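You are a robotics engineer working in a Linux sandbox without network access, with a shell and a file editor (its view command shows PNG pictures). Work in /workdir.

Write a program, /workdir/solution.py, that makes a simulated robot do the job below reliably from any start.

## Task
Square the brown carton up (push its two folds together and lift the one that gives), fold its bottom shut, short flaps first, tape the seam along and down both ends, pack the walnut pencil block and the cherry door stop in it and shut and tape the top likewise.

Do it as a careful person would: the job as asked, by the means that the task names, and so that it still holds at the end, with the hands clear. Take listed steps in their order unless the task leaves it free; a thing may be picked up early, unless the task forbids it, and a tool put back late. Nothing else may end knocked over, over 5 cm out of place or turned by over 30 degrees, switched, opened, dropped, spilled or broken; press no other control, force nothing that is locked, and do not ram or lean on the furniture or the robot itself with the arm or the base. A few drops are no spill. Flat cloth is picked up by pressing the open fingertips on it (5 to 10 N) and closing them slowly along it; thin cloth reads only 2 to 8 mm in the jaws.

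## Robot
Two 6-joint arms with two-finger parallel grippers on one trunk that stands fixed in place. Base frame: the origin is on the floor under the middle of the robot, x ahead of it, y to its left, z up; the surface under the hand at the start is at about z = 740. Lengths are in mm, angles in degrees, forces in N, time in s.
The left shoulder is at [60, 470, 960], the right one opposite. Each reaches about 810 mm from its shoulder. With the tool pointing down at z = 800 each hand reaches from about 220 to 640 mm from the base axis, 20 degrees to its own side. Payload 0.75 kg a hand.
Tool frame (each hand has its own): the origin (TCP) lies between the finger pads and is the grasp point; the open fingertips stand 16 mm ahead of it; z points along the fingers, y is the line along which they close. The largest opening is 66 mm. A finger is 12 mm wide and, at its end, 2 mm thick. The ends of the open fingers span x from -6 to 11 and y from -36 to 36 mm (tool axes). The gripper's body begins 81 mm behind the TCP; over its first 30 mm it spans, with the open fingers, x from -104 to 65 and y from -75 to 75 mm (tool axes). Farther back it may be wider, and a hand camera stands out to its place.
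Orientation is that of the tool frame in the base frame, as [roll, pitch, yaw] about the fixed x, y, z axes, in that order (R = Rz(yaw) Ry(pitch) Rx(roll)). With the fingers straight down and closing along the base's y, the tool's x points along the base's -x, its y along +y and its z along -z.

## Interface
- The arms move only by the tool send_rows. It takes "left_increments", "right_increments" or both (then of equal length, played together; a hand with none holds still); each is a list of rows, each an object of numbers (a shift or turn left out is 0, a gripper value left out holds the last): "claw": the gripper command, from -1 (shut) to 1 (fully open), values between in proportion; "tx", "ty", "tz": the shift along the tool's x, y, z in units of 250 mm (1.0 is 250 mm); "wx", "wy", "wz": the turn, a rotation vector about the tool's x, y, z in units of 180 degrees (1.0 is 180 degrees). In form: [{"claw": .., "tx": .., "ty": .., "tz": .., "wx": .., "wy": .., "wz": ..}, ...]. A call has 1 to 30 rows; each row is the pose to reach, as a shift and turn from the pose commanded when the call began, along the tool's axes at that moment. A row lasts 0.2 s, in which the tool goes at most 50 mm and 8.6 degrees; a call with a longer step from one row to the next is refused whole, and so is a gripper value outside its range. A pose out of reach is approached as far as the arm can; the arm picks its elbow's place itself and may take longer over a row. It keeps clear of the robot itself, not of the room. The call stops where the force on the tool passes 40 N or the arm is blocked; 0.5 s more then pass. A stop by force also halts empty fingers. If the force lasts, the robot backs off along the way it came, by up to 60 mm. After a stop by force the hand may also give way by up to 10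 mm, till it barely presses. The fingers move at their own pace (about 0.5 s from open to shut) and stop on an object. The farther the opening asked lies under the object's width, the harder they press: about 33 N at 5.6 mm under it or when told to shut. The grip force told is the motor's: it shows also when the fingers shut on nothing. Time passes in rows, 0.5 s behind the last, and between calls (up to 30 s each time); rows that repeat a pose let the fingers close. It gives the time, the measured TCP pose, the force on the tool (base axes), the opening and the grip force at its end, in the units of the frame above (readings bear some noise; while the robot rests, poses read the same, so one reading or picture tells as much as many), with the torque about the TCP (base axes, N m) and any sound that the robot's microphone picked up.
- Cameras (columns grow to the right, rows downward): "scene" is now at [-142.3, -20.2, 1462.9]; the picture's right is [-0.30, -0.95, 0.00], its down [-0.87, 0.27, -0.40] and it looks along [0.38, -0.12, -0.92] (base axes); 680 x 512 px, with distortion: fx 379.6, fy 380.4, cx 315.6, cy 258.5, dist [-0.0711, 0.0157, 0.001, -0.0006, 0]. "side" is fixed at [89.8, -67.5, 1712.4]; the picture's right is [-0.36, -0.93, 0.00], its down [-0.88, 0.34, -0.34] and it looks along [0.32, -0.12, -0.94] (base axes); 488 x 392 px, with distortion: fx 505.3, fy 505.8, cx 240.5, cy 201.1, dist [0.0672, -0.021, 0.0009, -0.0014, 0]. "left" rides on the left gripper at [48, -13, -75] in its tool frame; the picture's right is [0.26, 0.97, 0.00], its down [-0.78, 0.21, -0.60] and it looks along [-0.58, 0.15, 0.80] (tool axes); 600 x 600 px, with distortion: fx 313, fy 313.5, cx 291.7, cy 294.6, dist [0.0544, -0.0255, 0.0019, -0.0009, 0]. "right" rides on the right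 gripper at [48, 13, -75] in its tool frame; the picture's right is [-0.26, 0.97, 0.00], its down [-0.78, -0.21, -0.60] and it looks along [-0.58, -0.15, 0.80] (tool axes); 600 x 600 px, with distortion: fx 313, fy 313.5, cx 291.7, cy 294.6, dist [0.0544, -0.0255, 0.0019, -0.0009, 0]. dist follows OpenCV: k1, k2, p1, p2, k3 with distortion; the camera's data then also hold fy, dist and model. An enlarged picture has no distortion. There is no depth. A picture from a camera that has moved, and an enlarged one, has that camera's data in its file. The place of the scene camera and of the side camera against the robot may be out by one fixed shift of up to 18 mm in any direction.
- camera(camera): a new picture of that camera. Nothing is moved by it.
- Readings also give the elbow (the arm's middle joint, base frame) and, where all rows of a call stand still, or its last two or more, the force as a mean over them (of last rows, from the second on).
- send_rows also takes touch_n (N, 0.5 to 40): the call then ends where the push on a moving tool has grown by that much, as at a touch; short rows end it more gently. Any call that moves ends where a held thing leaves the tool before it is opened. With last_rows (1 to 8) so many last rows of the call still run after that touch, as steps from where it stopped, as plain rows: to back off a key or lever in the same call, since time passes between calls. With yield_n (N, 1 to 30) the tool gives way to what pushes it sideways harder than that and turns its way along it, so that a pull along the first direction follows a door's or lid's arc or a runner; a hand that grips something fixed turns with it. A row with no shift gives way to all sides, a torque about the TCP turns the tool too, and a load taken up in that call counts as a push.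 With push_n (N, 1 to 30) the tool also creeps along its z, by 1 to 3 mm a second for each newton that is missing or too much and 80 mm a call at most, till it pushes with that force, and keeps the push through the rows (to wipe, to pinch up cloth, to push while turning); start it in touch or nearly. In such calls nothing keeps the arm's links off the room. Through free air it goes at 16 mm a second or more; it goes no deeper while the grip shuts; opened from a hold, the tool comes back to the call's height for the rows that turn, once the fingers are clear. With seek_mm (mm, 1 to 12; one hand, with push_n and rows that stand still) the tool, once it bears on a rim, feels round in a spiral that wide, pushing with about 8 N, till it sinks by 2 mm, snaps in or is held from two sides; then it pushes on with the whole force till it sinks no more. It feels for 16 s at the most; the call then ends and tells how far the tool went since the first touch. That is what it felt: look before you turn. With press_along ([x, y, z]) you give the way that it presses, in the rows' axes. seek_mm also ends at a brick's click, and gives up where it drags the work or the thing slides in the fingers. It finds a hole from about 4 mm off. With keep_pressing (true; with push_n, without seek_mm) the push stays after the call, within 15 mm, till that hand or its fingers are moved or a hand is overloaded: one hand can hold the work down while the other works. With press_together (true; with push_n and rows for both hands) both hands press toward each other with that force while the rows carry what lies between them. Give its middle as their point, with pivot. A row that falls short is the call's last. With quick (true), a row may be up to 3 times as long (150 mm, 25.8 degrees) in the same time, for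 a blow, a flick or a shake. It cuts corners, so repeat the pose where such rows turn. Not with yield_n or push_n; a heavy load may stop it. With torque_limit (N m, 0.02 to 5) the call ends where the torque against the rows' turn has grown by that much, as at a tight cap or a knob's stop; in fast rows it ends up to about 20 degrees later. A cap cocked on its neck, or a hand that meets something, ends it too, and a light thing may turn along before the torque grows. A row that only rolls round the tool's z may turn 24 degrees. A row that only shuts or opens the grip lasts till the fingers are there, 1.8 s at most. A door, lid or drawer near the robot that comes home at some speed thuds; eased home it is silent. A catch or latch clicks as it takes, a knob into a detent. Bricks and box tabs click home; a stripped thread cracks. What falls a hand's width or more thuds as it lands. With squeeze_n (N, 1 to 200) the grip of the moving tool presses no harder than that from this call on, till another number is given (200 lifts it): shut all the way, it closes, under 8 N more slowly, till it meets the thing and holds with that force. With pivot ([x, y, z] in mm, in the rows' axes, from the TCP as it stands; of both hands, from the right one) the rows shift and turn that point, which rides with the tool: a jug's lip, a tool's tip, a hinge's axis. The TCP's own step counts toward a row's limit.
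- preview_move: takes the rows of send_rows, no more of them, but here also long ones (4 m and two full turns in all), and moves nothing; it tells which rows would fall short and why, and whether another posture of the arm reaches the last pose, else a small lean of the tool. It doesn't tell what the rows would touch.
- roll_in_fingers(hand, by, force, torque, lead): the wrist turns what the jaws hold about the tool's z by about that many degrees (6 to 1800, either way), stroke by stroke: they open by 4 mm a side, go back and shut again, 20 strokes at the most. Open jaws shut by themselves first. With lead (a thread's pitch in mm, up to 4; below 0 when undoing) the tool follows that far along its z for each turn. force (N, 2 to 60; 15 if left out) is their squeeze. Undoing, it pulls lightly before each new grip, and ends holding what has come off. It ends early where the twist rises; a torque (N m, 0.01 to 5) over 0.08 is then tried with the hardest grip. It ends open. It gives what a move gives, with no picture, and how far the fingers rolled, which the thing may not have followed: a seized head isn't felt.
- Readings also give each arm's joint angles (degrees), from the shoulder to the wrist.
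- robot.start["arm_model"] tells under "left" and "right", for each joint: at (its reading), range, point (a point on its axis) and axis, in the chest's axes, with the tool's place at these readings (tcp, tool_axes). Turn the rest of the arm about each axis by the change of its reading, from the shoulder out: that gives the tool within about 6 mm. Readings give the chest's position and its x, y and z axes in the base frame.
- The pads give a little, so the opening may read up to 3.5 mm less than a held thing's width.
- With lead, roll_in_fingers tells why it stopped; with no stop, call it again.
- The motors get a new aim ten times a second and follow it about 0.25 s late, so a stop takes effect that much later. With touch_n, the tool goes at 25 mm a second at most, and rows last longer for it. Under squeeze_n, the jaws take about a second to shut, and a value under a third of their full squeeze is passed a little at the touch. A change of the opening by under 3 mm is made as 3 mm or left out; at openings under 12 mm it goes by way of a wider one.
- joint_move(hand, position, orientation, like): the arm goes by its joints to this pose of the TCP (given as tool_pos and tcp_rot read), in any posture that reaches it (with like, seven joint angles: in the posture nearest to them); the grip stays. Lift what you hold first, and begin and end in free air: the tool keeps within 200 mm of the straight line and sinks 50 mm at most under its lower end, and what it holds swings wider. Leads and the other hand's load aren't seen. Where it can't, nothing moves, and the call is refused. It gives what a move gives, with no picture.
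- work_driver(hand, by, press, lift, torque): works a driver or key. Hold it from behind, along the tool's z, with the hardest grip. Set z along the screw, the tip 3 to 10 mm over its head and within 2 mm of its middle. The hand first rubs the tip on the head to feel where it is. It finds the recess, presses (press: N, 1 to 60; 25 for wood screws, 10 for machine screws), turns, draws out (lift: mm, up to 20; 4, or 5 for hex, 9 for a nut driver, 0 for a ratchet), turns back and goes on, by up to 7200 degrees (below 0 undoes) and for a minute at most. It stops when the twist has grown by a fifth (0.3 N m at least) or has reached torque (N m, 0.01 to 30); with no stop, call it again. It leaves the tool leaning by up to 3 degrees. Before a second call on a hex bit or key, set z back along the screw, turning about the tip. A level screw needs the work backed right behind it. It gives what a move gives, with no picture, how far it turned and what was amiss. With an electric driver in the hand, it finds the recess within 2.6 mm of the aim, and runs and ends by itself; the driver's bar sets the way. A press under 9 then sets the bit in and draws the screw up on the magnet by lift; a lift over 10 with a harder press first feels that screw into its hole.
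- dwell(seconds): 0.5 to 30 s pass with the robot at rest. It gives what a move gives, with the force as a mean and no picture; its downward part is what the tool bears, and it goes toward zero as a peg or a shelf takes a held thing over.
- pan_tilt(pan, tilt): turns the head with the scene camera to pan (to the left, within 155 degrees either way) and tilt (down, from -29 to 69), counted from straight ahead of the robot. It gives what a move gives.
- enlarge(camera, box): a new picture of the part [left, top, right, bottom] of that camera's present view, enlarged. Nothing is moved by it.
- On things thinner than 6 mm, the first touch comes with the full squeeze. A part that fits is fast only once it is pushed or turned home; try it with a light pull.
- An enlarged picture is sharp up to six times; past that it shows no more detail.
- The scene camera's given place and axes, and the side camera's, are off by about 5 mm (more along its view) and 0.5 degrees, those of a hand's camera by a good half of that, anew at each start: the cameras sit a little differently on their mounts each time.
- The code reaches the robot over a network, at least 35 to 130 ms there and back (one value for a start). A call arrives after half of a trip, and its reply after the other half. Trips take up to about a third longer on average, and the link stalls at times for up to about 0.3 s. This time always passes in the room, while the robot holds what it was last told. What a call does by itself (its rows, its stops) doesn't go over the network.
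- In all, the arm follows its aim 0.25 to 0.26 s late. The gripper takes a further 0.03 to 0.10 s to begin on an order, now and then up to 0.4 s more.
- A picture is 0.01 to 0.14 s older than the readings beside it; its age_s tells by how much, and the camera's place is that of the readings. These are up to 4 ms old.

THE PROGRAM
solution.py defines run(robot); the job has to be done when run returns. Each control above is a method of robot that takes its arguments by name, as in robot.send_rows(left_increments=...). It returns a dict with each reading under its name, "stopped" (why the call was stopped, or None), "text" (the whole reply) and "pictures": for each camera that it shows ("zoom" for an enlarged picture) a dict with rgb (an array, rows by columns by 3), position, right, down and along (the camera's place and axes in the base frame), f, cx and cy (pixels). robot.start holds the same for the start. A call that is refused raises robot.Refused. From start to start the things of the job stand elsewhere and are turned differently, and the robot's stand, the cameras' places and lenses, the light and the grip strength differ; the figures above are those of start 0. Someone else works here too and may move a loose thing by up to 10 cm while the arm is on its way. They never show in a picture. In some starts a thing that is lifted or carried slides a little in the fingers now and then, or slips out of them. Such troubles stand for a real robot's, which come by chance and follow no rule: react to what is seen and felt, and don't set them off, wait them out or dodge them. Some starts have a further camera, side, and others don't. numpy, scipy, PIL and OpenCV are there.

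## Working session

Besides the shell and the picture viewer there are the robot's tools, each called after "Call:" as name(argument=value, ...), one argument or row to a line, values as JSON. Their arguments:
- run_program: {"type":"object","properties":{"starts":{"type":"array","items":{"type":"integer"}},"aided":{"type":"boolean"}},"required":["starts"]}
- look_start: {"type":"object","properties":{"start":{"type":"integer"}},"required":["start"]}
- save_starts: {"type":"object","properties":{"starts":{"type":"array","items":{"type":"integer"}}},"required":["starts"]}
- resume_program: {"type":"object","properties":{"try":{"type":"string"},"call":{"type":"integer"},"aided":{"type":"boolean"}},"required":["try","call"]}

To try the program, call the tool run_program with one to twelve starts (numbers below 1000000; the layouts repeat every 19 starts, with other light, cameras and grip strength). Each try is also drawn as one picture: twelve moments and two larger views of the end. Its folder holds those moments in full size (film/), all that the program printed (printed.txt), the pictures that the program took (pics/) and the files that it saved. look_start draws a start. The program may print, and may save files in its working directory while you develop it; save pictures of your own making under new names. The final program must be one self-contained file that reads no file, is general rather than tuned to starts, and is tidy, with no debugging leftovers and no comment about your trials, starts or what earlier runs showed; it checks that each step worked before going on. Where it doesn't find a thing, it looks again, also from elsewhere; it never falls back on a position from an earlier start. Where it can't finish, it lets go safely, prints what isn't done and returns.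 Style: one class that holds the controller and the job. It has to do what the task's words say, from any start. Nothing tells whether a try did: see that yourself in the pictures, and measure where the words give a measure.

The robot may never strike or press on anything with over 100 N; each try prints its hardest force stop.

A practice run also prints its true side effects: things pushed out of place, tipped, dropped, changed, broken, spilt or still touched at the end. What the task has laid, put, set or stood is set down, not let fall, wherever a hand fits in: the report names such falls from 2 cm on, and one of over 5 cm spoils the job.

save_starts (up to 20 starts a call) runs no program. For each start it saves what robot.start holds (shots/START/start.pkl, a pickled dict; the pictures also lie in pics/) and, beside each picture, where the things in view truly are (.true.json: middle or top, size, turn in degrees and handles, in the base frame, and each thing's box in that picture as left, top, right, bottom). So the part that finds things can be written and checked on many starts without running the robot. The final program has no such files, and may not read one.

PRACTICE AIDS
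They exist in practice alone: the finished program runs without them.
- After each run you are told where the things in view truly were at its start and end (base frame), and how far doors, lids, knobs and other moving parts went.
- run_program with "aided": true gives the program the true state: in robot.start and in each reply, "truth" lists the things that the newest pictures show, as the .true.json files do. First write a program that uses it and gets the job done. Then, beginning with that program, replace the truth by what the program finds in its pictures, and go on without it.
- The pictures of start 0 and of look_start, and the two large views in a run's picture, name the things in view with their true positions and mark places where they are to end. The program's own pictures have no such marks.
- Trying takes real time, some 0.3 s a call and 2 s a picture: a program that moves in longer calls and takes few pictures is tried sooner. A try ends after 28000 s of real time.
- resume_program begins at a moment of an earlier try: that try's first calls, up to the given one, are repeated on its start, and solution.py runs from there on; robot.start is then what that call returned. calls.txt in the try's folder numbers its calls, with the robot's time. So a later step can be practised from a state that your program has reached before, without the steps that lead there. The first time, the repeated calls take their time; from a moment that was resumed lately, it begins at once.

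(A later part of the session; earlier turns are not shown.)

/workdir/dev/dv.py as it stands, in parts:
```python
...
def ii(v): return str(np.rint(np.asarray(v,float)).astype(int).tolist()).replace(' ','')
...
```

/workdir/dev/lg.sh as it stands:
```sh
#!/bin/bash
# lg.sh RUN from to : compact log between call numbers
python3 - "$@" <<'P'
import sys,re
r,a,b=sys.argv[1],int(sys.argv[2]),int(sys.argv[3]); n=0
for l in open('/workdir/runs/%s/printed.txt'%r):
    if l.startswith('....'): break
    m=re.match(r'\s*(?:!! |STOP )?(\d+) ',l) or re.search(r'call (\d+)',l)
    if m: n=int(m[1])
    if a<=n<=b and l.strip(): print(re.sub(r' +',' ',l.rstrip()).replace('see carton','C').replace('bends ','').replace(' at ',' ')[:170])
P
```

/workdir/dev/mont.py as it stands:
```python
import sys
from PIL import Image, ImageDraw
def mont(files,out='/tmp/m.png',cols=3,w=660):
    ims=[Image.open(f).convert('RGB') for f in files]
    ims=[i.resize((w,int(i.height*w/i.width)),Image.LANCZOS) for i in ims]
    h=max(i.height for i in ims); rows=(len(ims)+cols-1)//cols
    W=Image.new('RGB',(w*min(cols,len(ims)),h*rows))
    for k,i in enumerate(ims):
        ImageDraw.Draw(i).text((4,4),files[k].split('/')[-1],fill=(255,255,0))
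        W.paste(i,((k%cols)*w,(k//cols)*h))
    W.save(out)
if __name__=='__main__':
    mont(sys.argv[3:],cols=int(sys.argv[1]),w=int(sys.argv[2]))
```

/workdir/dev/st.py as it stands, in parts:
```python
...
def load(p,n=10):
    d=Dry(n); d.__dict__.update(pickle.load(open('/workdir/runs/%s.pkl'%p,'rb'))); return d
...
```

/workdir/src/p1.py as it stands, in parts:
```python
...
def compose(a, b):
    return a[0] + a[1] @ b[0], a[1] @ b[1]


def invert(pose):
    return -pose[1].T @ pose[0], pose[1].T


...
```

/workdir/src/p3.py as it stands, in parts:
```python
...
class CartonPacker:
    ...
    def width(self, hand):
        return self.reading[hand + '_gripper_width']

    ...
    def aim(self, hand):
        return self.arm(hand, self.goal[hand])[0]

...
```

```bash
cd /workdir; sed -n '1000,1018p' runs/118_start188/calls.txt | cut -c1-400; ls runs/118_start188 | tail -n +80 | tr '\n' ' '; cat src/p3.py
```

```text
1000 2318.6 s enlarge
1001 2318.8 s camera
1002 2337.3 s enlarge
1003 2337.6 s enlarge
1004 2352.5 s send_rows
1005 2354.1 s send_rows
1006 2355.0 s send_rows
1007 2355.8 s send_rows
1008 2356.0 s enlarge
1009 2358.2 s send_rows
1010 2359.3 s send_rows
1011 2359.4 s camera
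1012 2360.8 s send_rows
1013 2364.3 s send_rows
1014 2365.6 s send_rows
1015 2372.3 s send_rows
1016 2374.1 s send_rows
1017 2374.3 s enlarge
1018 2374.6 s enlarge
s_1_0.pkl s_2_0.pkl s_3_0.pkl s_4_0.pkl s_4_0b.pkl s_4_1.pkl s_4_1b.pkl s_5_0.pkl s_6_0.pkl s_6_1.pkl s_7_0.pkl s_7_0b.pkl s_7_1.pkl s_7_1b.pkl s_7_2.pkl s_7_2b.pkl s_7_3.pkl s_7_3b.pkl s_7_4.pkl s_7_4b.pkl s_7_5.pkl s_7_5b.pkl s_8_0.pkl s_8_1.pkl s_9_0.pkl s_9_1.pkl s_9_2.pkl s_9_3.pkl s_9_4.pkl s_fail1011.pkl s_fail1025.pkl s_fail1038.pkl s_fail1051.pkl s_fail1064.pkl s_fail1078.pkl s_fail1091.pkl s_fail170.pkl s_fail367.pkl s_fail994.pkl solution.py t0412s.jpg t0415s.jpg t0418s.jpg t0421s.jpg t0441s.jpg t0471s.jpg t0486r.jpg t0588s.jpg t0603r.jpg t0880s.jpg t0895r.jpg v0008s.jpg v0010s.jpg v0012s.jpg v0014s.jpg v0016s.jpg v0018s.jpg v0031s.jpg v0044s.jpg v0045s.jpg v0046s.jpg v0047s.jpg v0048s.jpg v0049s.jpg v0051s.jpg v0060s.jpg v0072s.jpg v0073s.jpg v0096s.jpg v0121s.jpg v0122s.jpg v0132s.jpg v0145s.jpg v0157s.jpg v0169s.jpg v0177s.jpg v0178s.jpg v0185s.jpg v0200s.jpg v0203s.jpg v0212s.jpg v0215s.jpg v0221s.jpg v0230s.jpg v0231s.jpg v0232s.jpg v0237s.jpg v0245s.jpg v0251s.jpg v0258s.jpg v0263s.jpg v0270s.jpg v0277s.jpg v0284s.jpg v0285s.jpg v0291s.jpg v0299s.jpg v0309s.jpg v0317s.jpg v0327s.jpg v0329s.jpg v0334s.jpg v0340r.jpg v0341s.jpg v0347r.jpg v0347s.jpg v0359r.jpg v0359s.jpg v0374s.jpg v0376s.jpg v0377s.jpg v0379s.jpg v0387s.jpg v0389s.jpg v0391s.jpg v0399r.jpg v0401r.jpg v0401s.jpg v0410s.jpg v0411s.jpg v0413s.jpg v0414s.jpg v0416s.jpg v0417s.jpg v0419s.jpg v0420s.jpg v0422s.jpg v0430s.jpg v0432s.jpg v0439r.jpg v0440s.jpg v0442s.jpg v0448r.jpg v0448s.jpg v0459r.jpg v0459s.jpg v0470s.jpg v0473r.jpg v0473s.jpg v0483s.jpg v0484s.jpg v0488s.jpg v0489s.jpg v0494s.jpg v0501s.jpg v0511s.jpg v0518s.jpg v0526s.jpg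 v0533s.jpg v0536s.jpg v0537s.jpg v0546s.jpg v0548s.jpg v0555r.jpg v0556s.jpg v0563r.jpg v0563s.jpg v0577r.jpg v0577s.jpg v0587s.jpg v0590r.jpg v0590s.jpg v0600s.jpg v0601s.jpg v0605s.jpg v0613s.jpg v0617s.jpg v0624s.jpg v0625s.jpg v0630s.jpg v0640s.jpg v0641s.jpg v0642s.jpg v0646s.jpg v0661s.jpg v0667s.jpg v0671s.jpg v0676s.jpg v0684s.jpg v0686r.jpg v0689s.jpg v0690s.jpg v0695s.jpg v0709s.jpg v0714s.jpg v0720s.jpg v0724s.jpg v0732s.jpg v0734r.jpg v0737s.jpg v0738s.jpg v0744s.jpg v0752s.jpg v0756s.jpg v0764s.jpg v0772s.jpg v0779s.jpg v0785s.jpg v0792s.jpg v0793s.jpg v0799s.jpg v0807s.jpg v0818s.jpg v0829s.jpg v0839s.jpg v0843s.jpg v0850r.jpg v0851s.jpg v0856r.jpg v0856s.jpg v0868r.jpg v0868s.jpg v0879s.jpg v0882r.jpg v0882s.jpg v0892s.jpg v0893s.jpg v0897s.jpg v0898s.jpg v0909s.jpg v0916s.jpg v0924s.jpg v0931s.jpg v0938s.jpg v0945s.jpg v0948s.jpg v0949s.jpg v0957s.jpg v0961s.jpg v0969r.jpg v0970s.jpg v0975r.jpg v0975s.jpg v0986r.jpg v0986s.jpg v1000s.jpg v1002s.jpg v1003s.jpg v1008s.jpg v1017s.jpg v1018s.jpg v1022s.jpg v1031s.jpg v1032s.jpg v1035s.jpg v1044s.jpg v1045s.jpg v1048s.jpg v1057s.jpg v1058s.jpg v1061s.jpg v1070s.jpg v1071s.jpg v1075s.jpg v1084s.jpg v1085s.jpg v1088s.jpg # ---------------------------------------------------------------- the controller and the job

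PARKED = {'left': tip_at(np.array([330., 330., 1000.]), pointing(-40, 70)),
          'right': tip_at(np.array([330., -600., 1000.]), pointing(0, 85))}
CLEARANCE = 22.
# Where to search for each thing: the middle and usual yaw, how far from it, and the turns to try
SEARCH = {'leaflet': ((700, -150, -90), (200, 300), range(-36, 37, 6)),
          'carton': ((400, -180, -90), (240, 400), range(-72, 73, 6)),
          'tape gun': ((440, -400, 0), (260, 480), range(-80, 81, 8)),
          'pencil block': ((440, 20, 0), (200, 420), range(0, 180, 12)),
          'door stop': ((440, 20, 0), (200, 420), range(0, 360, 12))}
LEAST_MATCH = {'leaflet': .4, 'carton': .5, 'tape gun': .42, 'pencil block': .6, 'door stop': .55}
# Bearing, dip and roll of the hands for the calibration; they span the postures of the job
CALIBRATION_VIEWS = {'left': [(-70, 55, 0), (-80, 58, -85), (-105, 38, 0), (-70, 55, 70),
                              (-50, 75, 0), (-95, 30, -50), (-115, 55, 20), (-85, 42, 30)],
                     'right': [(0, 88, 0), (75, 55, 0), (90, 35, -80), (30, 50, 70),
                               (115, 55, 0), (50, 40, 0), (90, 70, -90), (65, 45, -90)]}
# Along each loose thing: where it balances; along each item: the ends by which it is lowered into the carton
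BALANCE = {'pencil block': 0., 'door stop': -30., 'tape gun': 20.}
ITEMS = {'pencil block': (-39., 39.), 'door stop': (-44.,)}
TAIL = 58.  # how far the tape goes down an end wall, as on the leaflet
ATTEMPTS = 8


class CartonPacker:
    """Moves the two arms, keeps track of the things, and does the job step by step."""

    def __init__(self, robot):
        self.robot, self.reading, self.sounds = robot, robot.start, ''
        self.errors, self.errors_cov = np.zeros(len(ERROR_SIZES)), np.diag(ERROR_SIZES ** 2)
        self.calibrated, self.things, self.overview, self.taken_at = set(), {}, None, {}
        self.table_edge, self.gun_home, self.gun_out = None, None, False
        self.squared, self.lifted, self.packed = False, set(), set()
        self.taped = {}  # by short flap: whether the tape that was laid toward that end was seen to hold
        self.opening = {hand: float(robot.start[hand + '_gripper_width']) for hand in HANDS}
        self.held = dict.fromkeys(HANDS)  # a thing's name and its pose in tool axes
        self.sent, self.goal, self.lean, self.trim, self.push = {}, {}, {}, {}, {}
        self.start_afresh()

    # ------------------------------------------------------------ readings

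    def call(self, control, **arguments):
        reply = getattr(self.robot, control)(**arguments)
        if 'left_tool_pos' in reply:
            self.reading = reply
        self.sounds += ' '.join(line for line in reply.get('text', '').splitlines() if line.startswith('heard'))
        for hand in HANDS:
            if self.held[hand]:
                name, pose = self.held[hand]
                self.things[name] = dict(self.things[name], pose=compose(self.pose(hand), pose))
        return reply

    def joints(self, hand):
        return np.delete(np.array(self.reading[hand + '_joint angles'], float), 2)

    def width(self, hand):
        return self.reading[hand + '_gripper_width']

    def read_pose(self, hand):
        R = Rotation.from_euler('xyz', self.reading[hand + '_tcp_rot'], degrees=True).as_matrix()
        return np.array(self.reading[hand + '_tool_pos'], float), R

    def arm(self, hand, joints, errors=None):
        """Where the tool and the joints truly are at these joint readings."""
        error = (self.errors if errors is None else errors)[ERRORS_OF[hand]]
        pose, points, axes = forward(hand, joints + error[:6])
        return shifted(pose, error[6:9]), points + error[6:9], axes

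    def pose(self, hand):
        return self.arm(hand, self.joints(hand))[0]

    def joints_for(self, hand, pose):
        """The joint readings at which the tool truly has this pose; None if it is too far."""
        error = self.errors[ERRORS_OF[hand]]
        joints = inverse(hand, shifted(pose, -error[6:9]))
        return None if joints is None else joints - error[:6]

    def start_afresh(self):
        """Take the present poses as the commanded ones, as the robot does at the start and after a stop."""
        for hand in HANDS:
            self.sent[hand], self.goal[hand] = self.read_pose(hand), self.joints(hand)
            self.lean[hand], self.trim[hand], self.push[hand] = np.zeros(6), np.zeros(6), np.zeros(3)

    def aim(self, hand):
        return self.arm(hand, self.goal[hand])[0]

    def holds(self, hand):
        return self.held[hand] and self.held[hand][0]

    def tip(self, hand, pose):
        """What a hand touches things with at this pose: its fingertips, or the tape gun's roller."""
        offset = compose(self.held[hand][1], (ROLLER, np.eye(3)))[0] if self.holds(hand) == 'tape gun' else 16 * UP
        return pose[0] + pose[1] @ offset

    def overshoot(self, hand):
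        return self.tip(hand, self.pose(hand)) - self.tip(hand, self.aim(hand))

    # ------------------------------------------------------------ moving

    def commands(self, hand, track, push):
        """The poses to command so that the soft, rubbing joints follow a track while the tool's push goes over
        to the given one."""
        poses, before = [], self.push[hand]
        for k, joints in enumerate(track):
            self.lean[hand] = np.clip(self.lean[hand] + (joints - self.goal[hand]) / .15, -1, 1)
            self.goal[hand], self.push[hand] = joints, before + (push - before) * (k + 1) / len(track)
            pose, points, axes = self.arm(hand, joints)
            falling, rising = JOINT_LAG.copy()
            falling[1] *= ((points[2] + 1.5 * points[3] - 2.5 * points[0]) @ np.cross(axes[1], UP)) / 1000
            lag = falling + (rising - falling) * (self.lean[hand] + 1) / 2
            torques = np.cross(axes, self.tip(hand, pose) - points) @ self.push[hand] / 1000
            order = joints - lag + self.trim[hand] + np.degrees(torques / JOINT_STIFFNESS)
            poses.append(forward(hand, np.clip(order, JOINT_RANGE[0] - [0, 0, 6, 0, 0, 0], JOINT_RANGE[1]))[0])
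        return poses

    def follow(self, tracks, push=None, opening=None):
        """Play joint tracks of one or both hands. push and opening are given by hand; both last beyond the call."""
        count, push = max(map(len, tracks.values())), dict(self.push, **push or {})
        self.opening.update(opening or {})
        self.play({hand: self.commands(hand, track + track[-1:] * (count - len(track)), push[hand]) for hand, track in tracks.items()})

    def play(self, orders):
        """Command lists of poses, by hand, in rows that are short enough."""
        rows = [{hand: self.sent[hand] for hand in orders}]
        for poses in zip(*orders.values()):
            legs = {hand: (rows[-1][hand], pose) for hand, pose in zip(orders, poses)}
            parts = max(self.steps(*leg, 45, 8) for leg in legs.values())
            rows += [{hand: between(*leg, (k + 1) / parts) for hand, leg in legs.items()} for k in range(parts)]
        del rows[0]
        while rows:
            reply = self.call('send_rows', **{hand + '_increments': self.increments(hand, [row[hand] for row in rows[:30]])
                                              for hand in orders})
            stopped = reply['stopped']
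            short = re.search(r'(\w+) hand out of reach.*?row (\d+).*?short by ([\d.]+) mm', reply['text'])
            freed = re.search(r'row (\d+) \((\w+) hand\): the held thing left', stopped or '')
            if freed and self.opening[freed[2]]:  # open fingers were only wedged apart
                rest = {hand: [row.get(hand, self.sent[hand]) for row in rows[int(freed[1]) - 1:]] for hand in HANDS}
                self.sent = {hand: self.read_pose(hand) for hand in HANDS}
                return self.play(rest)
            played = int(short[2]) if short else min(30, len(rows))
            self.sent.update(rows[played - 1])
            del rows[:played]
            if short:  # the call has ended at that row, with the command where the arm got to
                asked = self.sent[short[1]]
                self.sent[short[1]] = shifted(asked, float(short[3]) * unit(self.read_pose(short[1])[0] - asked[0]))
            if stopped:
                self.start_afresh()
            for hand in HANDS:
                if self.held[hand] and (self.width(hand) < 12 or freed and freed[2] == hand):
                    name, self.held[hand] = self.holds(hand), None
                    position, R = self.things[name]['pose']
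                    self.things[name] = lying(name, *position[:2], heading(R[:, 1]) - 90)
                    raise RuntimeError('the %s has slipped out of the hand' % name)
            if stopped or short and float(short[3]) > 20:
                raise RuntimeError('a move was stopped: ' + (stopped or short[0]))

    def increments(self, hand, poses):
        rows, claw = [], 2 * self.opening[hand] / FULL_OPENING - 1
        for pose in poses:
            shift, R = compose(invert(self.sent[hand]), pose)
            values = np.r_[shift / 250, turn_of(R) / 180, np.clip(claw, -1, 1)].tolist()
            rows.append(dict(zip(('tx', 'ty', 'tz', 'wx', 'wy', 'wz', 'claw'), values)))
        return rows

    @staticmethod
    def steps(a, b, length, angle):
        return max(1, math.ceil(norm(b[0] - a[0]) / length), math.ceil(norm(turn_of(a[1].T @ b[1])) / angle))

    def tracks(self, ways, step):
        """Joint tracks along straight lines through each hand's poses, in step with each other; None if a hand
        can't follow its way."""
        tracks = {hand: [] for hand in ways}
        for k in range(max(map(len, ways.values())) - 1):
            legs = {hand: way[k:k + 2] for hand, way in ways.items() if k + 1 < len(way)}
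            count = max(self.steps(*leg, step, min(6, step / 2)) for leg in legs.values())
            for hand, leg in legs.items():
                tracks[hand] += [self.joints_for(hand, between(*leg, (j + 1) / count)) for j in range(count)]
        for track in tracks.values():
            if min(map(leeway, track)) < -1.5 or np.abs(np.diff(track, axis=0)).max(initial=0) > 60:
                return None
        return tracks

    def move(self, step=12, push=None, opening=None, **ways):
        """Move hands in straight lines to a pose, or through a list of poses; step is the way of a row."""
        ways = {hand: [self.aim(hand)] + (way if isinstance(way, list) else [way]) for hand, way in ways.items()}
        tracks = self.tracks(ways, step)
        if not tracks:
            raise RuntimeError('a move is out of reach')
        self.follow(tracks, push, opening)

    def nudge(self, step=12, push=None, **offsets):
        self.move(step, push, **{hand: shifted(self.aim(hand), offset) for hand, offset in offsets.items()})

    def bear(self, **pushes):
        """Change the force with which hands press, where they are."""
        self.follow({hand: [self.goal[hand]] * 3 for hand in pushes}, push=pushes)

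    def grip(self, **openings):
        self.follow({hand: [self.goal[hand]] * 3 for hand in openings}, opening=openings)

    def press(self, **pushes):
        """Press on what the hands are at, and move their aims to where it truly is; tells by how much, by hand."""
        self.bear(**pushes)
        moved = dict.fromkeys(pushes, np.zeros(3))
        for _ in range(4):
            offsets = {hand: unit(push) * (unit(push) @ self.overshoot(hand)) for hand, push in pushes.items()}
            if max(map(norm, offsets.values())) < 2:
                return moved
            self.nudge(4, **offsets)
            moved = {hand: moved[hand] + offsets[hand] for hand in pushes}
        if max(map(norm, offsets.values())) > 4:
            raise RuntimeError('a hand found nothing to press on')
        return moved

    def relax(self, step=12, opening=None, **ways):
        """Stop pressing, and then move away."""
        self.follow({hand: [self.goal[hand]] * 2 for hand in ways}, push=dict.fromkeys(ways, np.zeros(3)), opening=opening)
        self.move(step, **ways)

    def grasp(self, hand, least, most):
        self.grip(**{hand: 0.})
        if not least < self.width(hand) < most:
            raise RuntimeError('the %s hand missed its hold' % hand)

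    def settle(self, *hands):
        """In free air: take out what the joints still fall short of their goal."""
        for _ in range(3):
            off = [hand for hand in hands if self.steps(self.pose(hand), self.aim(hand), 1.5, .7) > 1]
            if not off:
                return
            for hand in off:
                short = self.goal[hand] - self.joints(hand)
                lean = np.where(np.abs(short) > .12, np.sign(short), self.lean[hand])
                self.trim[hand] = np.clip(self.trim[hand] + short * np.where(lean == self.lean[hand], 1, .3), -4, 4)
                self.lean[hand] = lean
            self.follow({hand: [self.goal[hand]] for hand in off})

    # ------------------------------------------------------------ keeping clear

    def arm_boxes(self, hand):
        pose, points, axes = self.arm(hand, self.joints(hand))
        return placed(pose, hand_boxes(hand, self.width(hand))) + limb_boxes(points, axes)

    def thing_boxes(self, *spared):
        """The room that the things take. Spare things by name, and the carton's bodies by number."""
        return [box for name, thing in self.things.items() if name not in spared
                for k, box in enumerate(boxes_of(thing)) if name != 'carton' or k not in spared]

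    def obstacles(self, hand, spared=()):
        """What a hand must keep clear of. Until the things are found, that is all the room they might take."""
        spared += (self.holds(hand),)
        boxes = [BASE_PLATE] + ARM_FEET + self.thing_boxes(*spared)
        boxes += [] if 'table' in spared else [TABLE_TOP]
        boxes += [] if 'arm' in spared else self.arm_boxes(HANDS[hand == 'left'])
        if 'leaflet' not in self.things:
            boxes += [block((150, 900), (-900, 900), (TABLE, 840)), block((660, 900), (-550, 250), (TABLE, 1010))]
        return boxes

    def clearances(self, hand, track, boxes, opening=None):
        """How near the hand, what it holds and the forearm come to the boxes at each point of a track."""
        points = hand_skin(hand, round(self.opening[hand] if opening is None else opening))
        if self.held[hand]:
            name, pose = self.held[hand]
            points = np.vstack([points, skin(boxes_of(dict(self.things[name], pose=pose)))])
        arms = [self.arm(hand, joints) for joints in track]
        forearms = [np.linspace(arm[1][2], arm[1][3], 12) for arm in arms]
        return np.minimum(distance([points @ R.T + p for (p, R), _, _ in arms], boxes), distance(forearms, boxes, 100.) - 36)

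    def ease(self, hand, way, spared=(), opening=None):
        """How well a hand can play a list of poses: 1 with room to spare in joints and space, 0 or less if not at all."""
        tracks = self.tracks({hand: way[:1] + way}, 35)
        if not tracks:
            return -1.
        track = np.array(tracks[hand])
        room = self.clearances(hand, track, self.obstacles(hand, spared), opening).min()
        return min(1., min(map(leeway, track)) / 10, (track[:, 4].min() - 6) / 14, (room - 2) / 16)

    def choose(self, hand, ways, spared=(), opening=None):
        """The first of the ways that a hand plays with ease, else the easiest; None if it can play none."""
        best, chosen = 0., None
        for way in ways:
            ease = self.ease(hand, way, spared, opening)
            if ease > best + .05 * bool(chosen):
                best, chosen = ease, way
            if best > .94:
                break
        return chosen

    def detours(self, hand, start, end):
        """Lists of joint readings to go by: none at first, then ever bolder ones, back from and above both ends."""
        yield []
        rng = np.random.default_rng(0)
        for boldness in np.linspace(.3, 1.5, 400):
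            vias = []
            for joints in (start, end):
                pose = self.arm(hand, joints)[0]
                offset = rng.uniform(0, 180) * UP - rng.uniform(0, 120) * pose[1][:, 2] + rng.normal(0, 50, 3) * LEVEL
                via = self.joints_for(hand, shifted(pose, boldness * offset))
                if leeway(via) > 0 and rng.random() < .8:
                    vias.append(via)
            yield vias

    def free_track(self, hand, stops, boxes, opening, step):
        """The joint track through these readings if it keeps clear, else None. Near its ends less room will do."""
        track = stops[:1]
        for a, b in zip(stops, stops[1:]):
            track += list(np.linspace(a, b, 3 + int(norm((b - a) * [10, 10, 8, 6, 6, 5]) / step))[1:])
        gone = np.r_[0, np.cumsum(norm(np.diff([self.arm(hand, joints)[0][0] for joints in track], axis=0)))]
        room = self.clearances(hand, track, boxes, opening)
        needed = np.minimum(max(room[0], 0) + .15 * gone, max(room[-1], 0) + .15 * (gone[-1] - gone)) - 3
        return track if (room >= np.minimum(needed, CLEARANCE))[1:-1].all() else None

    def travel(self, hand, pose, opening=None, exact=True):
        """Go to a pose through free air, around whatever is in the way."""
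        start, end = self.goal[hand], self.joints_for(hand, pose)
        if leeway(end) < 0:
            raise RuntimeError('the %s hand cannot reach' % hand)
        boxes, opening = self.obstacles(hand), self.opening[hand] if opening is None else opening
        for vias in self.detours(hand, start, end):
            track = self.free_track(hand, [start] + vias + [end], boxes, opening, 28)
            if track and self.free_track(hand, [start] + vias + [end], boxes, opening, 7):
                break
        else:
            raise RuntimeError('the %s hand finds no free way' % hand)
        self.trim[hand], self.push[hand] = np.zeros(6), np.zeros(3)
        closing = [start] * 2 * (opening < self.opening[hand] - 10)
        self.follow({hand: closing + track[1:-1] + [(track[-2] + 2 * end) / 3, end]}, opening={hand: opening})
        if exact:
            self.settle(hand)

    def park(self, *hands):
        for hand in hands or HANDS:
            if norm(self.aim(hand)[0] - PARKED[hand][0]) > 40:
                self.travel(hand, PARKED[hand], exact=False)
```

View /workdir/runs/118_start188/fail1011.jpg

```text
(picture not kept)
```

```bash
cd /workdir; sed -n 1,175p src/p2.py; cat dev/st.py
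```

```text
# ---------------------------------------------------------------- shapes of the things


def brown(c):
    return ramp(c[..., 1], .03, .09) * ramp(c[..., 2], .1, .2) * ramp(c[..., 0], 3.3, 3.7)


def walnut(c):
    return (ramp(c[..., 1], .12, .2) * ramp(c[..., 1], .5, .42) * ramp(c[..., 2], .1, .17) * ramp(c[..., 2], .55, .45)
            * ramp(c[..., 0], 4.85, 4.6))


def cherry(c):
    return ramp(c[..., 1], .29, .36) * ramp(c[..., 2], .22, .3) * ramp(c[..., 2], .65, .55) * ramp(c[..., 0], 3.6, 4.)


def shaded_wood(c):
    """Either wood, in a picture whose colours are told as differences from the card around it."""
    return ramp(c[..., 1] - .55 * c[..., 2], .02, .08)


def red(c):
    return ramp(c[..., 1] - c[..., 2], .15, .3) * ramp(c[..., 1], .25, .4)


def amber(c):
    return ramp(c[..., 1], .12, .22) * ramp(c[..., 2], .2, .35)


def black(c):
    return ramp(c[..., 0], 4.8, 4.4)


def any_colour(c):
    return np.ones(c.shape[:-1])


def white(c):
    return ramp(np.abs(c[..., 1]) + np.abs(c[..., 2]), .3, .2) * ramp(c[..., 0], 4.5, 4.8)


def solid(corners, colour, creases=False, step=9.):
    """A convex body: its face planes, and points strewn along its edges with the two faces that meet there."""
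    corners = np.array(corners, float)
    planes = np.unique(ConvexHull(corners).equations.round(5) + 0., axis=0)
    on = np.abs(corners @ planes[:, :3].T + planes[:, 3]) < .02
    points, tangents, faces = [], [], []
    for (a, on_a), (b, on_b) in itertools.combinations(zip(corners, on), 2):
        pair, length = np.flatnonzero(on_a & on_b), norm(b - a)
        if len(pair) == 2 and length > 4.5:
            count = max(1, int(length / step))
            points += [a + (b - a) * (k + .5) / count for k in range(count)]
            tangents += [(b - a) / length] * count
            faces += [pair] * count
    sharp = planes[faces][:, :, :3].prod(1).sum(1) < .8
    return dict(corners=corners, planes=planes, points=np.array(points), tangents=np.array(tangents),
                faces=np.array(faces), crease=sharp & creases, colour=colour, box=block(*zip(corners.min(0), corners.max(0))))


def cuboid(x, y, z):
    return list(itertools.product(x, y, z))


def cylinder(x, y, radius, heights, sides=24):
    return [(x + radius * cos(a), y + radius * sin(a), z) for a in np.arange(sides) * 360 / sides for z in heights]


LONG, SHORT, CARD, FLAP = 105., 75., 3.4, 75.5  # half sizes inside the carton, card thickness, flap length
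HINGE = (50.8, 47.2)  # the long and the short flaps' hinges, from the carton's middle
FLAT = 2.  # the angle at the flat carton's folds
ROLLER, ROLLER_RADIUS = np.array([141., -50., 0.]), 11.  # in the gun's axes: x to its nose, z up as it lies
HANDLE, ROLL, NOSE = np.array([[-87., -17.7, 0.], [36., 9.6, 0.], [152., -50., -25.]])
# What may be up, in the gun's axes: as it lies flat, stands on an edge, or leans with its handle on something
GUN_RESTS = np.array([[0, 0, 1.], [0, 0, -1], [.111, .994, 0], [.368, -.93, 0], [-.763, -.647, 0]]
                     + [cos(25) * (cos(roll) * LEFT + sin(roll) * UP) - sin(25) * AHEAD for roll in range(0, 360, 30)])
SHAPES = {
    'carton': [solid(cuboid((-a, a), (-b, b), (-CARD / 2, CARD / 2)), brown)
               for a, b in [(LONG, HINGE[0])] * 2 + [(SHORT, HINGE[1])] * 2]
    + [solid(cuboid((-a, a), (0, FLAP), (-CARD / 2, CARD / 2)), brown) for a in [103.5, 103.5, 71.5, 71.5] * 2],
    'pencil block': [solid(cuboid((-55, 55), (-22, 22), (-19, 19)), walnut, True, 6)],
    'door stop': [solid([(x, y, z) for x, z in ((-60, -17), (-60, 17), (-47, 17), (60, -14), (60, -17)) for y in (-19, 19)],
                        cherry, True, 6)],
    'tape gun': [solid([c for x, y, z in (((-152, -25), 7.5, 13.5), ((-149, -28), 10.5, 13.5), ((-149, -28), 7.5, 16.5))
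                        for c in cuboid(x, (-17.7 - y, -17.7 + y), (-z, z))], red, False, 6),
                 solid(cylinder(*ROLL[:2], 52.5, (-24.5, 24.5)), amber, True),
                 solid(cylinder(*ROLL[:2], 36, (-25.5, 25.5)), red),
                 solid(cylinder(*ROLLER[:2], ROLLER_RADIUS, (-25, 25), 12), black),
                 solid([(x, y, z) for x, y in ((-38, 21), (-38, -33), (140, -55), (147, -50), (65, 20)) for z in (-27.5, -25.5)], any_colour)],
    'leaflet': [solid([(x, y + d, z) for x in (-210, 210) for y, z in ((-76, -132), (76, 132)) for d in (0, 2)],
                      white, False, 20)],
}
RESTING_HEIGHT = {'carton': CARD, 'pencil block': 19., 'door stop': 17., 'tape gun': 27.5, 'leaflet': 132.}


def lying(name, x, y, yaw):
    """A thing as it lies on the table at the start. The carton's bends are its folds' angle and its eight flaps'."""
    bends = np.r_[FLAT, np.zeros(8)] if name == 'carton' else np.zeros(0)
    return dict(name=name, pose=(np.array([x, y, TABLE + RESTING_HEIGHT[name]]), spin(yaw * UP)), bends=bends)


def ways_to_lie(name, x, y, yaw):
    """A thing as it lies at the start, and on the other sides on which it may come down if it falls."""
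    thing = lying(name, x, y, yaw)
    position, R = thing['pose']
    ups = {'pencil block': [LEFT], 'door stop': [LEFT, -LEFT], 'tape gun': GUN_RESTS[1:]}.get(name, ())
    return [thing] + [grounded(dict(thing, pose=(position, R @ frame(up, AHEAD).T))) for up in ups]


def varied(thing, change):
    """A thing after a shift, a turn and a change of its bends."""
    position, R = thing['pose']
    return dict(thing, pose=(position + change[:3], spin(change[3:6]) @ R), bends=thing['bends'] + change[6:])


def pivoting(shifts, turns, arm):
    """The spread of a thing that may shift and turn by these columns, about a point; arm leads from there to it."""
    return np.block([[shifts, np.cross(np.radians(turns.T), arm).T], [np.zeros((3, 3)), turns]])


def bent(carton, angles):
    """The carton with some of its bends, given by their places, set anew."""
    return dict(carton, bends=np.array([angles.get(k, angle) for k, angle in enumerate(carton['bends'])], float))


def part_poses(thing):
    """The poses of a thing's bodies. The carton's own pose is its front wall's, with x along it and y from bottom
    to top; its bodies are the front, back, left and right wall, then their bottom flaps, then their top flaps."""
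    if thing['name'] != 'carton':
        return [thing['pose']] * len(SHAPES[thing['name']])
    origin, R = thing['pose']
    along, up, inward = R.T
    s, c = sin(thing['bends'][0]), cos(thing['bends'][0])
    side, normal = c * along + s * inward, c * inward - s * along
    poses = [(origin + SHORT * side + offset + n * CARD / 2, np.array([R @ [m[2], 0, -m[0]], up, n]).T)
             for offset, n in ((-SHORT * side, -inward), (SHORT * side, inward), (-LONG * along, normal), (LONG * along, -normal))
             for m in [n @ R]]
    for k, angle in enumerate(thing['bends'][1:]):
        (middle, wall), end, s, c = poses[k % 4], 1 if k > 3 else -1, sin(angle), cos(angle)
        poses.append((middle + end * HINGE[k % 4 > 1] * up, wall @ [[end, 0, 0], [0, end * c, end * s], [0, -s, c]]))
    return poses


def middle_of(thing):
    return np.mean([pose[0] for pose in part_poses(thing)[:4]], axis=0)


def lies_flat(thing):
    return abs(thing['pose'][1][2, 2]) > .97


def lowered(thing, turn):
    """The thing turned about its middle, with its lowest corner on the table."""
    thing = dict(thing, pose=swung(thing['pose'], middle_of(thing), turn))
    return dict(thing, pose=shifted(thing['pose'], (TABLE - np.vstack(corners_of(thing))[:, 2].min()) * UP))


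def grounded(thing):
    """The thing as it rests on the table, on the side that is nearest to being down."""
    rests = GUN_RESTS if thing['name'] == 'tape gun' else np.vstack([np.eye(3), -np.eye(3)])
    return lowered(thing, np.degrees(np.cross(max(rests @ thing['pose'][1].T, key=lambda way: way[2]), UP)))


def mouth(carton):
    """The standing carton's upper flaps by side: each one's place in bends, its hinge's middle and outward normal."""
    first, poses, flaps = 8 if carton['pose'][1][2, 1] > 0 else 4, part_poses(carton), {}
    for k in range(4):
        normal = poses[k][1][:, 2]
        side = ('far' if normal[0] > 0 else 'near') if k < 2 else ('left' if normal[1] > 0 else 'right')
        flaps[side] = dict(index=first + k - 3, hinge=poses[first + k][0], out=normal, angle=carton['bends'][first + k - 3])
    return flaps


def on_flap(flap, angle, reach, off=0.):
    """For a flap folded in by an angle: a point so far from its hinge and off its outer face, the way from
    the hinge to its edge, and its outer face's normal."""
exec(open('/workdir/dev/dr.py').read().split("CART=0; LIM=5")[0]); CART=0; LIM=5
def load(p,n=10):
    d=Dry(n); d.__dict__.update(pickle.load(open('/workdir/runs/%s.pkl'%p,'rb'))); return d
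def why(d,hand,way,spared=(),opening=None):
    Q=[d.joints_for(hand,p) for p in way]
    if any(q is None for q in Q): return 'far'
    t=d.tracks({hand:way[:1]+way},35)
    if not t: return 'no track leeway %d jump %d'%(min(map(leeway,Q)),np.abs(np.diff(Q,axis=0)).max())
    t=np.array(t[hand]); m=np.minimum(t-JOINT_RANGE[0],JOINT_RANGE[1]-t).min(0)
    return 'lee %s room %d'%(ii(m),d.clearances(hand,t,d.obstacles(hand,spared),opening).min())
```

```bash
cd /workdir; dev/lg.sh 118_start187 350 420; dev/lg.sh 118_start186 1005 1060
```

```text
 350 heard: rip
 350 tape_half:31 R[384,-260,908] o[5,2,3] F[2,-7,-6] w21.7
 351 heard: rip
 351 tape_half:32 R[384,-260,864] o[5,2,3] F[-3,-4,-1] w21.7
 353 heard: snap
 355 heard: thud
!! 356 7_5 TEST DROP 0.66 tape_half:1902 tear_off:1867 move:2251 [88,90,90,90,90,1,3,0,0]
== 7_0 return_gun call 361 t 793 cpu 55
 362 see tape gun 0.10 FAIL [365,-439,768] yaw -8 err [-31,-106,-59] -83 tilt 0/90
 363 search tape gun 0.60 [395,-321,833] yaw -51 err [-1,12,6] 53 tilt 93/90
 364 see tape gun 0.49 [401,-319,833] yaw -50 err [5,14,6] 54 tilt 91/90
 365 see tape gun 0.44 [404,-318,834] yaw -53 err [8,15,7] 51 tilt 94/90
 370 see tape gun 0.47 [406,-318,832] yaw -50 err [10,15,5] 54 tilt 91/90
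!! 376 7_0 the right hand missed its hold return_gun:1814 take_gun:1776 drag_gun:1757 [88,90,90,90,90,1,1,0,0]
== 7_0 return_gun call 380 t 848 cpu 85
 381 see tape gun 0.18 FAIL [397,-318,816] yaw -44 err [-15,-23,0] 64 tilt 88/90
 382 search tape gun 0.63 [393,-296,825] yaw -93 err [-19,-1,9] 15 tilt 81/90
 383 see tape gun 0.49 [398,-293,820] yaw -99 err [-14,2,4] 9 tilt 89/90
 384 see tape gun 0.49 [397,-295,820] yaw -98 err [-15,0,4] 10 tilt 89/90
 389 see tape gun 0.50 [398,-298,821] yaw -98 err [-14,-3,5] 10 tilt 86/90
 393 see tape gun 0.45 [356,-292,812] yaw -100 err [-2,4,-5] -5 tilt 91/90
!! 394 7_0 the tape gun is out of reach return_gun:1814 take_gun:1776 drag_gun:1756 [88,90,90,90,?,?,?,0,?]
== 7_0 return_gun call 396 t 944 cpu 154
 397 see tape gun 0.51 [356,-295,817] yaw -95 err [-2,1,0] 0 tilt 89/90
 398 see tape gun 0.52 [355,-295,817] yaw -95 err [-3,1,0] 0 tilt 89/90
!! 399 7_0 the tape gun is out of reach return_gun:1814 take_gun:1776 drag_gun:1756 [88,90,90,90,?,?,?,0,?]
== 7_0 return_gun call 401 t 967 cpu 175
 402 see tape gun 0.52 [355,-295,817] yaw -95 err [-3,1,0] 0 tilt 89/90
 403 see tape gun 0.52 [355,-295,817] yaw -95 err [-3,1,0] 0 tilt 89/90
!! 404 7_0 the tape gun is out of reach return_gun:1814 take_gun:1776 drag_gun:1756 [88,90,90,90,?,?,?,0,?]
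== 7_0 return_gun call 406 t 990 cpu 195
 407 see tape gun 0.50 [356,-293,817] yaw -96 err [-2,3,0] -1 tilt 89/90
 408 see tape gun 0.52 [355,-295,817] yaw -95 err [-3,1,0] 0 tilt 89/90
!! 409 7_0 the tape gun is out of reach return_gun:1814 take_gun:1776 drag_gun:1756 [88,90,90,90,?,?,?,0,?]
== 7_0 return_gun call 411 t 1018 cpu 220
 412 see tape gun 0.52 [356,-292,817] yaw -96 err [-2,4,0] -1 tilt 89/90
 413 see tape gun 0.51 [355,-295,817] yaw -95 err [-3,1,0] 0 tilt 89/90
!! 414 7_0 the tape gun is out of reach return_gun:1814 take_gun:1776 drag_gun:1756 [88,90,90,90,?,?,?,0,?]
== 7_0 return_gun call 416 t 1040 cpu 240
 417 see tape gun 0.51 [355,-295,817] yaw -95 err [-3,1,0] 0 tilt 89/90
 418 see tape gun 0.50 [356,-292,817] yaw -96 err [-2,4,0] -1 tilt 89/90
!! 419 7_0 the tape gun is out of reach return_gun:1814 take_gun:1776 drag_gun:1756 [88,90,90,90,?,?,?,0,?]
!! 356 7_5 TEST DROP 0.66 tape_half:1902 tear_off:1867 move:2251 [88,90,90,90,90,1,3,0,0]
!! 376 7_0 the right hand missed its hold return_gun:1814 take_gun:1776 drag_gun:1757 [88,90,90,90,90,1,1,0,0]
!! 394 7_0 the tape gun is out of reach return_gun:1814 take_gun:1776 drag_gun:1756 [88,90,90,90,?,?,?,0,?]
!! 399 7_0 the tape gun is out of reach return_gun:1814 take_gun:1776 drag_gun:1756 [88,90,90,90,?,?,?,0,?]
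!! 404 7_0 the tape gun is out of reach return_gun:1814 take_gun:1776 drag_gun:1756 [88,90,90,90,?,?,?,0,?]
!! 409 7_0 the tape gun is out of reach return_gun:1814 take_gun:1776 drag_gun:1756 [88,90,90,90,?,?,?,0,?]
!! 414 7_0 the tape gun is out of reach return_gun:1814 take_gun:1776 drag_gun:1756 [88,90,90,90,?,?,?,0,?]
!! 419 7_0 the tape gun is out of reach return_gun:1814 take_gun:1776 drag_gun:1756 [88,90,90,90,?,?,?,0,?]
 1007 see tape gun 0.34 FAIL [667,-741,808] yaw -18 err [269,-332,22] 83 tilt 140/90
 1008 search tape gun 0.63 [631,-747,804] yaw -14 err [233,-338,18] 87 tilt 141/90
 1009 see tape gun 0.37 FAIL [622,-748,805] yaw -18 err [224,-339,19] 83 tilt 146/90
!! 1012 14_0 the tape gun is not to be seen return_gun:1811 find:1068 [?,?,?,?,?,?,?,?,?]
== 14_0 return_gun call 1016 t 2290 cpu 293
 1017 see tape gun 0.37 FAIL [614,-747,805] yaw -17 err [216,-338,19] 84 tilt 145/90
 1018 search tape gun 0.69 [394,-407,784] yaw 79 err [-4,2,-2] 1 tilt 95/90
 1019 see tape gun 0.81 [394,-409,785] yaw 77 err [-4,0,-1] 0 tilt 91/90
 1020 see tape gun 0.81 [395,-409,784] yaw 77 err [-3,0,-2] 0 tilt 91/90
 1024 see tape gun 0.78 [395,-409,784] yaw 77 err [-3,0,-2] 0 tilt 91/90
STOP 1027 stopped in row 1 (right hand): the force on the tool passed its limit 40 N (the readings are from after the stop); the commanded pose is now the measured one
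!! 1028 14_0 a move was stopped: stopped in row 1 (right hand): the force on the tool passed its limit return_gun:1814 take_gun:1776 drag_gun:1757 [89,90,90,90,?,90,90,90
== 14_0 return_gun call 1032 t 2332 cpu 316
 1033 see tape gun 0.82 [397,-408,784] yaw 76 err [-3,1,-2] 0 tilt 91/90
 1034 see tape gun 0.82 [397,-409,784] yaw 76 err [-3,0,-2] 0 tilt 91/90
 1039 see tape gun 0.79 [397,-408,784] yaw 76 err [-3,1,-2] 0 tilt 91/90
 1051 see tape gun 0.32 FAIL [448,-500,767] yaw 35 err [26,23,-2] 0 tilt 0/0
 1052 search tape gun 0.76 [420,-521,767] yaw 34 err [-2,2,-2] 0 tilt 0/0
 1053 see tape gun 0.76 [417,-521,768] yaw 35 err [-5,2,-1] 0 tilt 0/0
 1058 see tape gun 0.72 [417,-521,768] yaw 35 err [-5,2,-1] 0 tilt 0/0
!! 1012 14_0 the tape gun is not to be seen return_gun:1811 find:1068 [?,?,?,?,?,?,?,?,?]
!! 1028 14_0 a move was stopped: stopped in row 1 (right hand): the force on the tool passed its limit return_gun:1814 take_gun:1776 drag_gun:1757 [89,90,90,90,?,90,90,90
```

```bash
cd /workdir; python3 dev/mont.py 3 560 runs/118_start187/fail0356.jpg runs/118_start187/v0364s.jpg runs/118_start187/fail0376.jpg runs/118_start187/v0384s.jpg runs/118_start187/fail0394.jpg runs/118_start187/v0397s.jpg; cat > /tmp/h1.py <<'E'
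exec(open('/workdir/dev/st.py').read())
d=load('118_start188/s_fail1025')
gun=d.things['tape gun']
print(ii(gun['pose'][0]), gun['pose'][1].round(2))
pose=d.pose('right'); print('tool',ii(pose[0]),pose[1].round(2), d.width('right'))
print('tool in gun', ii(compose(invert(gun['pose']),pose)[0]), compose(invert(gun['pose']),pose)[1].round(2))
print('aim', ii(d.aim('right')[0]))
print(d.reading['text'] if 'text' in d.reading else d.reading.keys())
E
python3 /tmp/h1.py
```

```text
[389,-315,813] [[-0.2  0.1  1. ]
 [-0.9  0.3 -0.2]
 [-0.3 -0.9  0. ]]
tool [413,-298,850] [[ 0.4  0.8 -0.4]
 [ 0.8 -0.2  0.5]
 [ 0.3 -0.6 -0.8]] 60.4
tool in gun [-33,-28,20] [[-1.   0.2 -0.1]
 [-0.   0.6  0.8]
 [ 0.2  0.8 -0.5]]
aim [413,-298,850]
clock: 2395.8
left_tool_pos: [325.8, 329.7, 1017.8]
left_tcp_rot: [-177.2, 20.9, 143.8]
left_ft_force: [0.0, -0.2, 0.3]
left_moment: [-0.01, 0.0, 0.0]
left_gripper_width: 66.0
left_finger_force: 0.0
left_joint angles: [22.8, -23.0, 0.0, 123.6, 8.7, 59.9, -17.1]
left_elbow: [2.1, 493.9, 1259.1]
right_tool_pos: [413.3, -301.6, 844.9]
right_tcp_rot: [-145.1, -17.0, 64.7]
right_ft_force: [-1.8, 0.1, 5.6]
right_moment: [0.1, 0.08, 0.08]
right_gripper_width: 60.4
right_finger_force: 3.0
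right_joint angles: [9.9, 31.1, 0.0, 96.8, 32.7, 77.1, 105.1]
right_elbow: [263.0, -434.8, 1186.2]
right joints allow a turn about the tool's z of: [70.0, -280.0]
chest position: [-0.0, 0.1, 960.0]
chest axes: [[1.0, 0.0, 0.0002], [0.0, 1.0, 0.0], [-0.0002, 0.0, 1.0]]
head pan, tilt: [-12.1, 51.9]
stops so far: 2, the hardest at 47 N
stopped in row 1 (right hand): the force on the tool passed its limit at 47 N (the readings are from after the stop); the commanded pose is now the measured one
```

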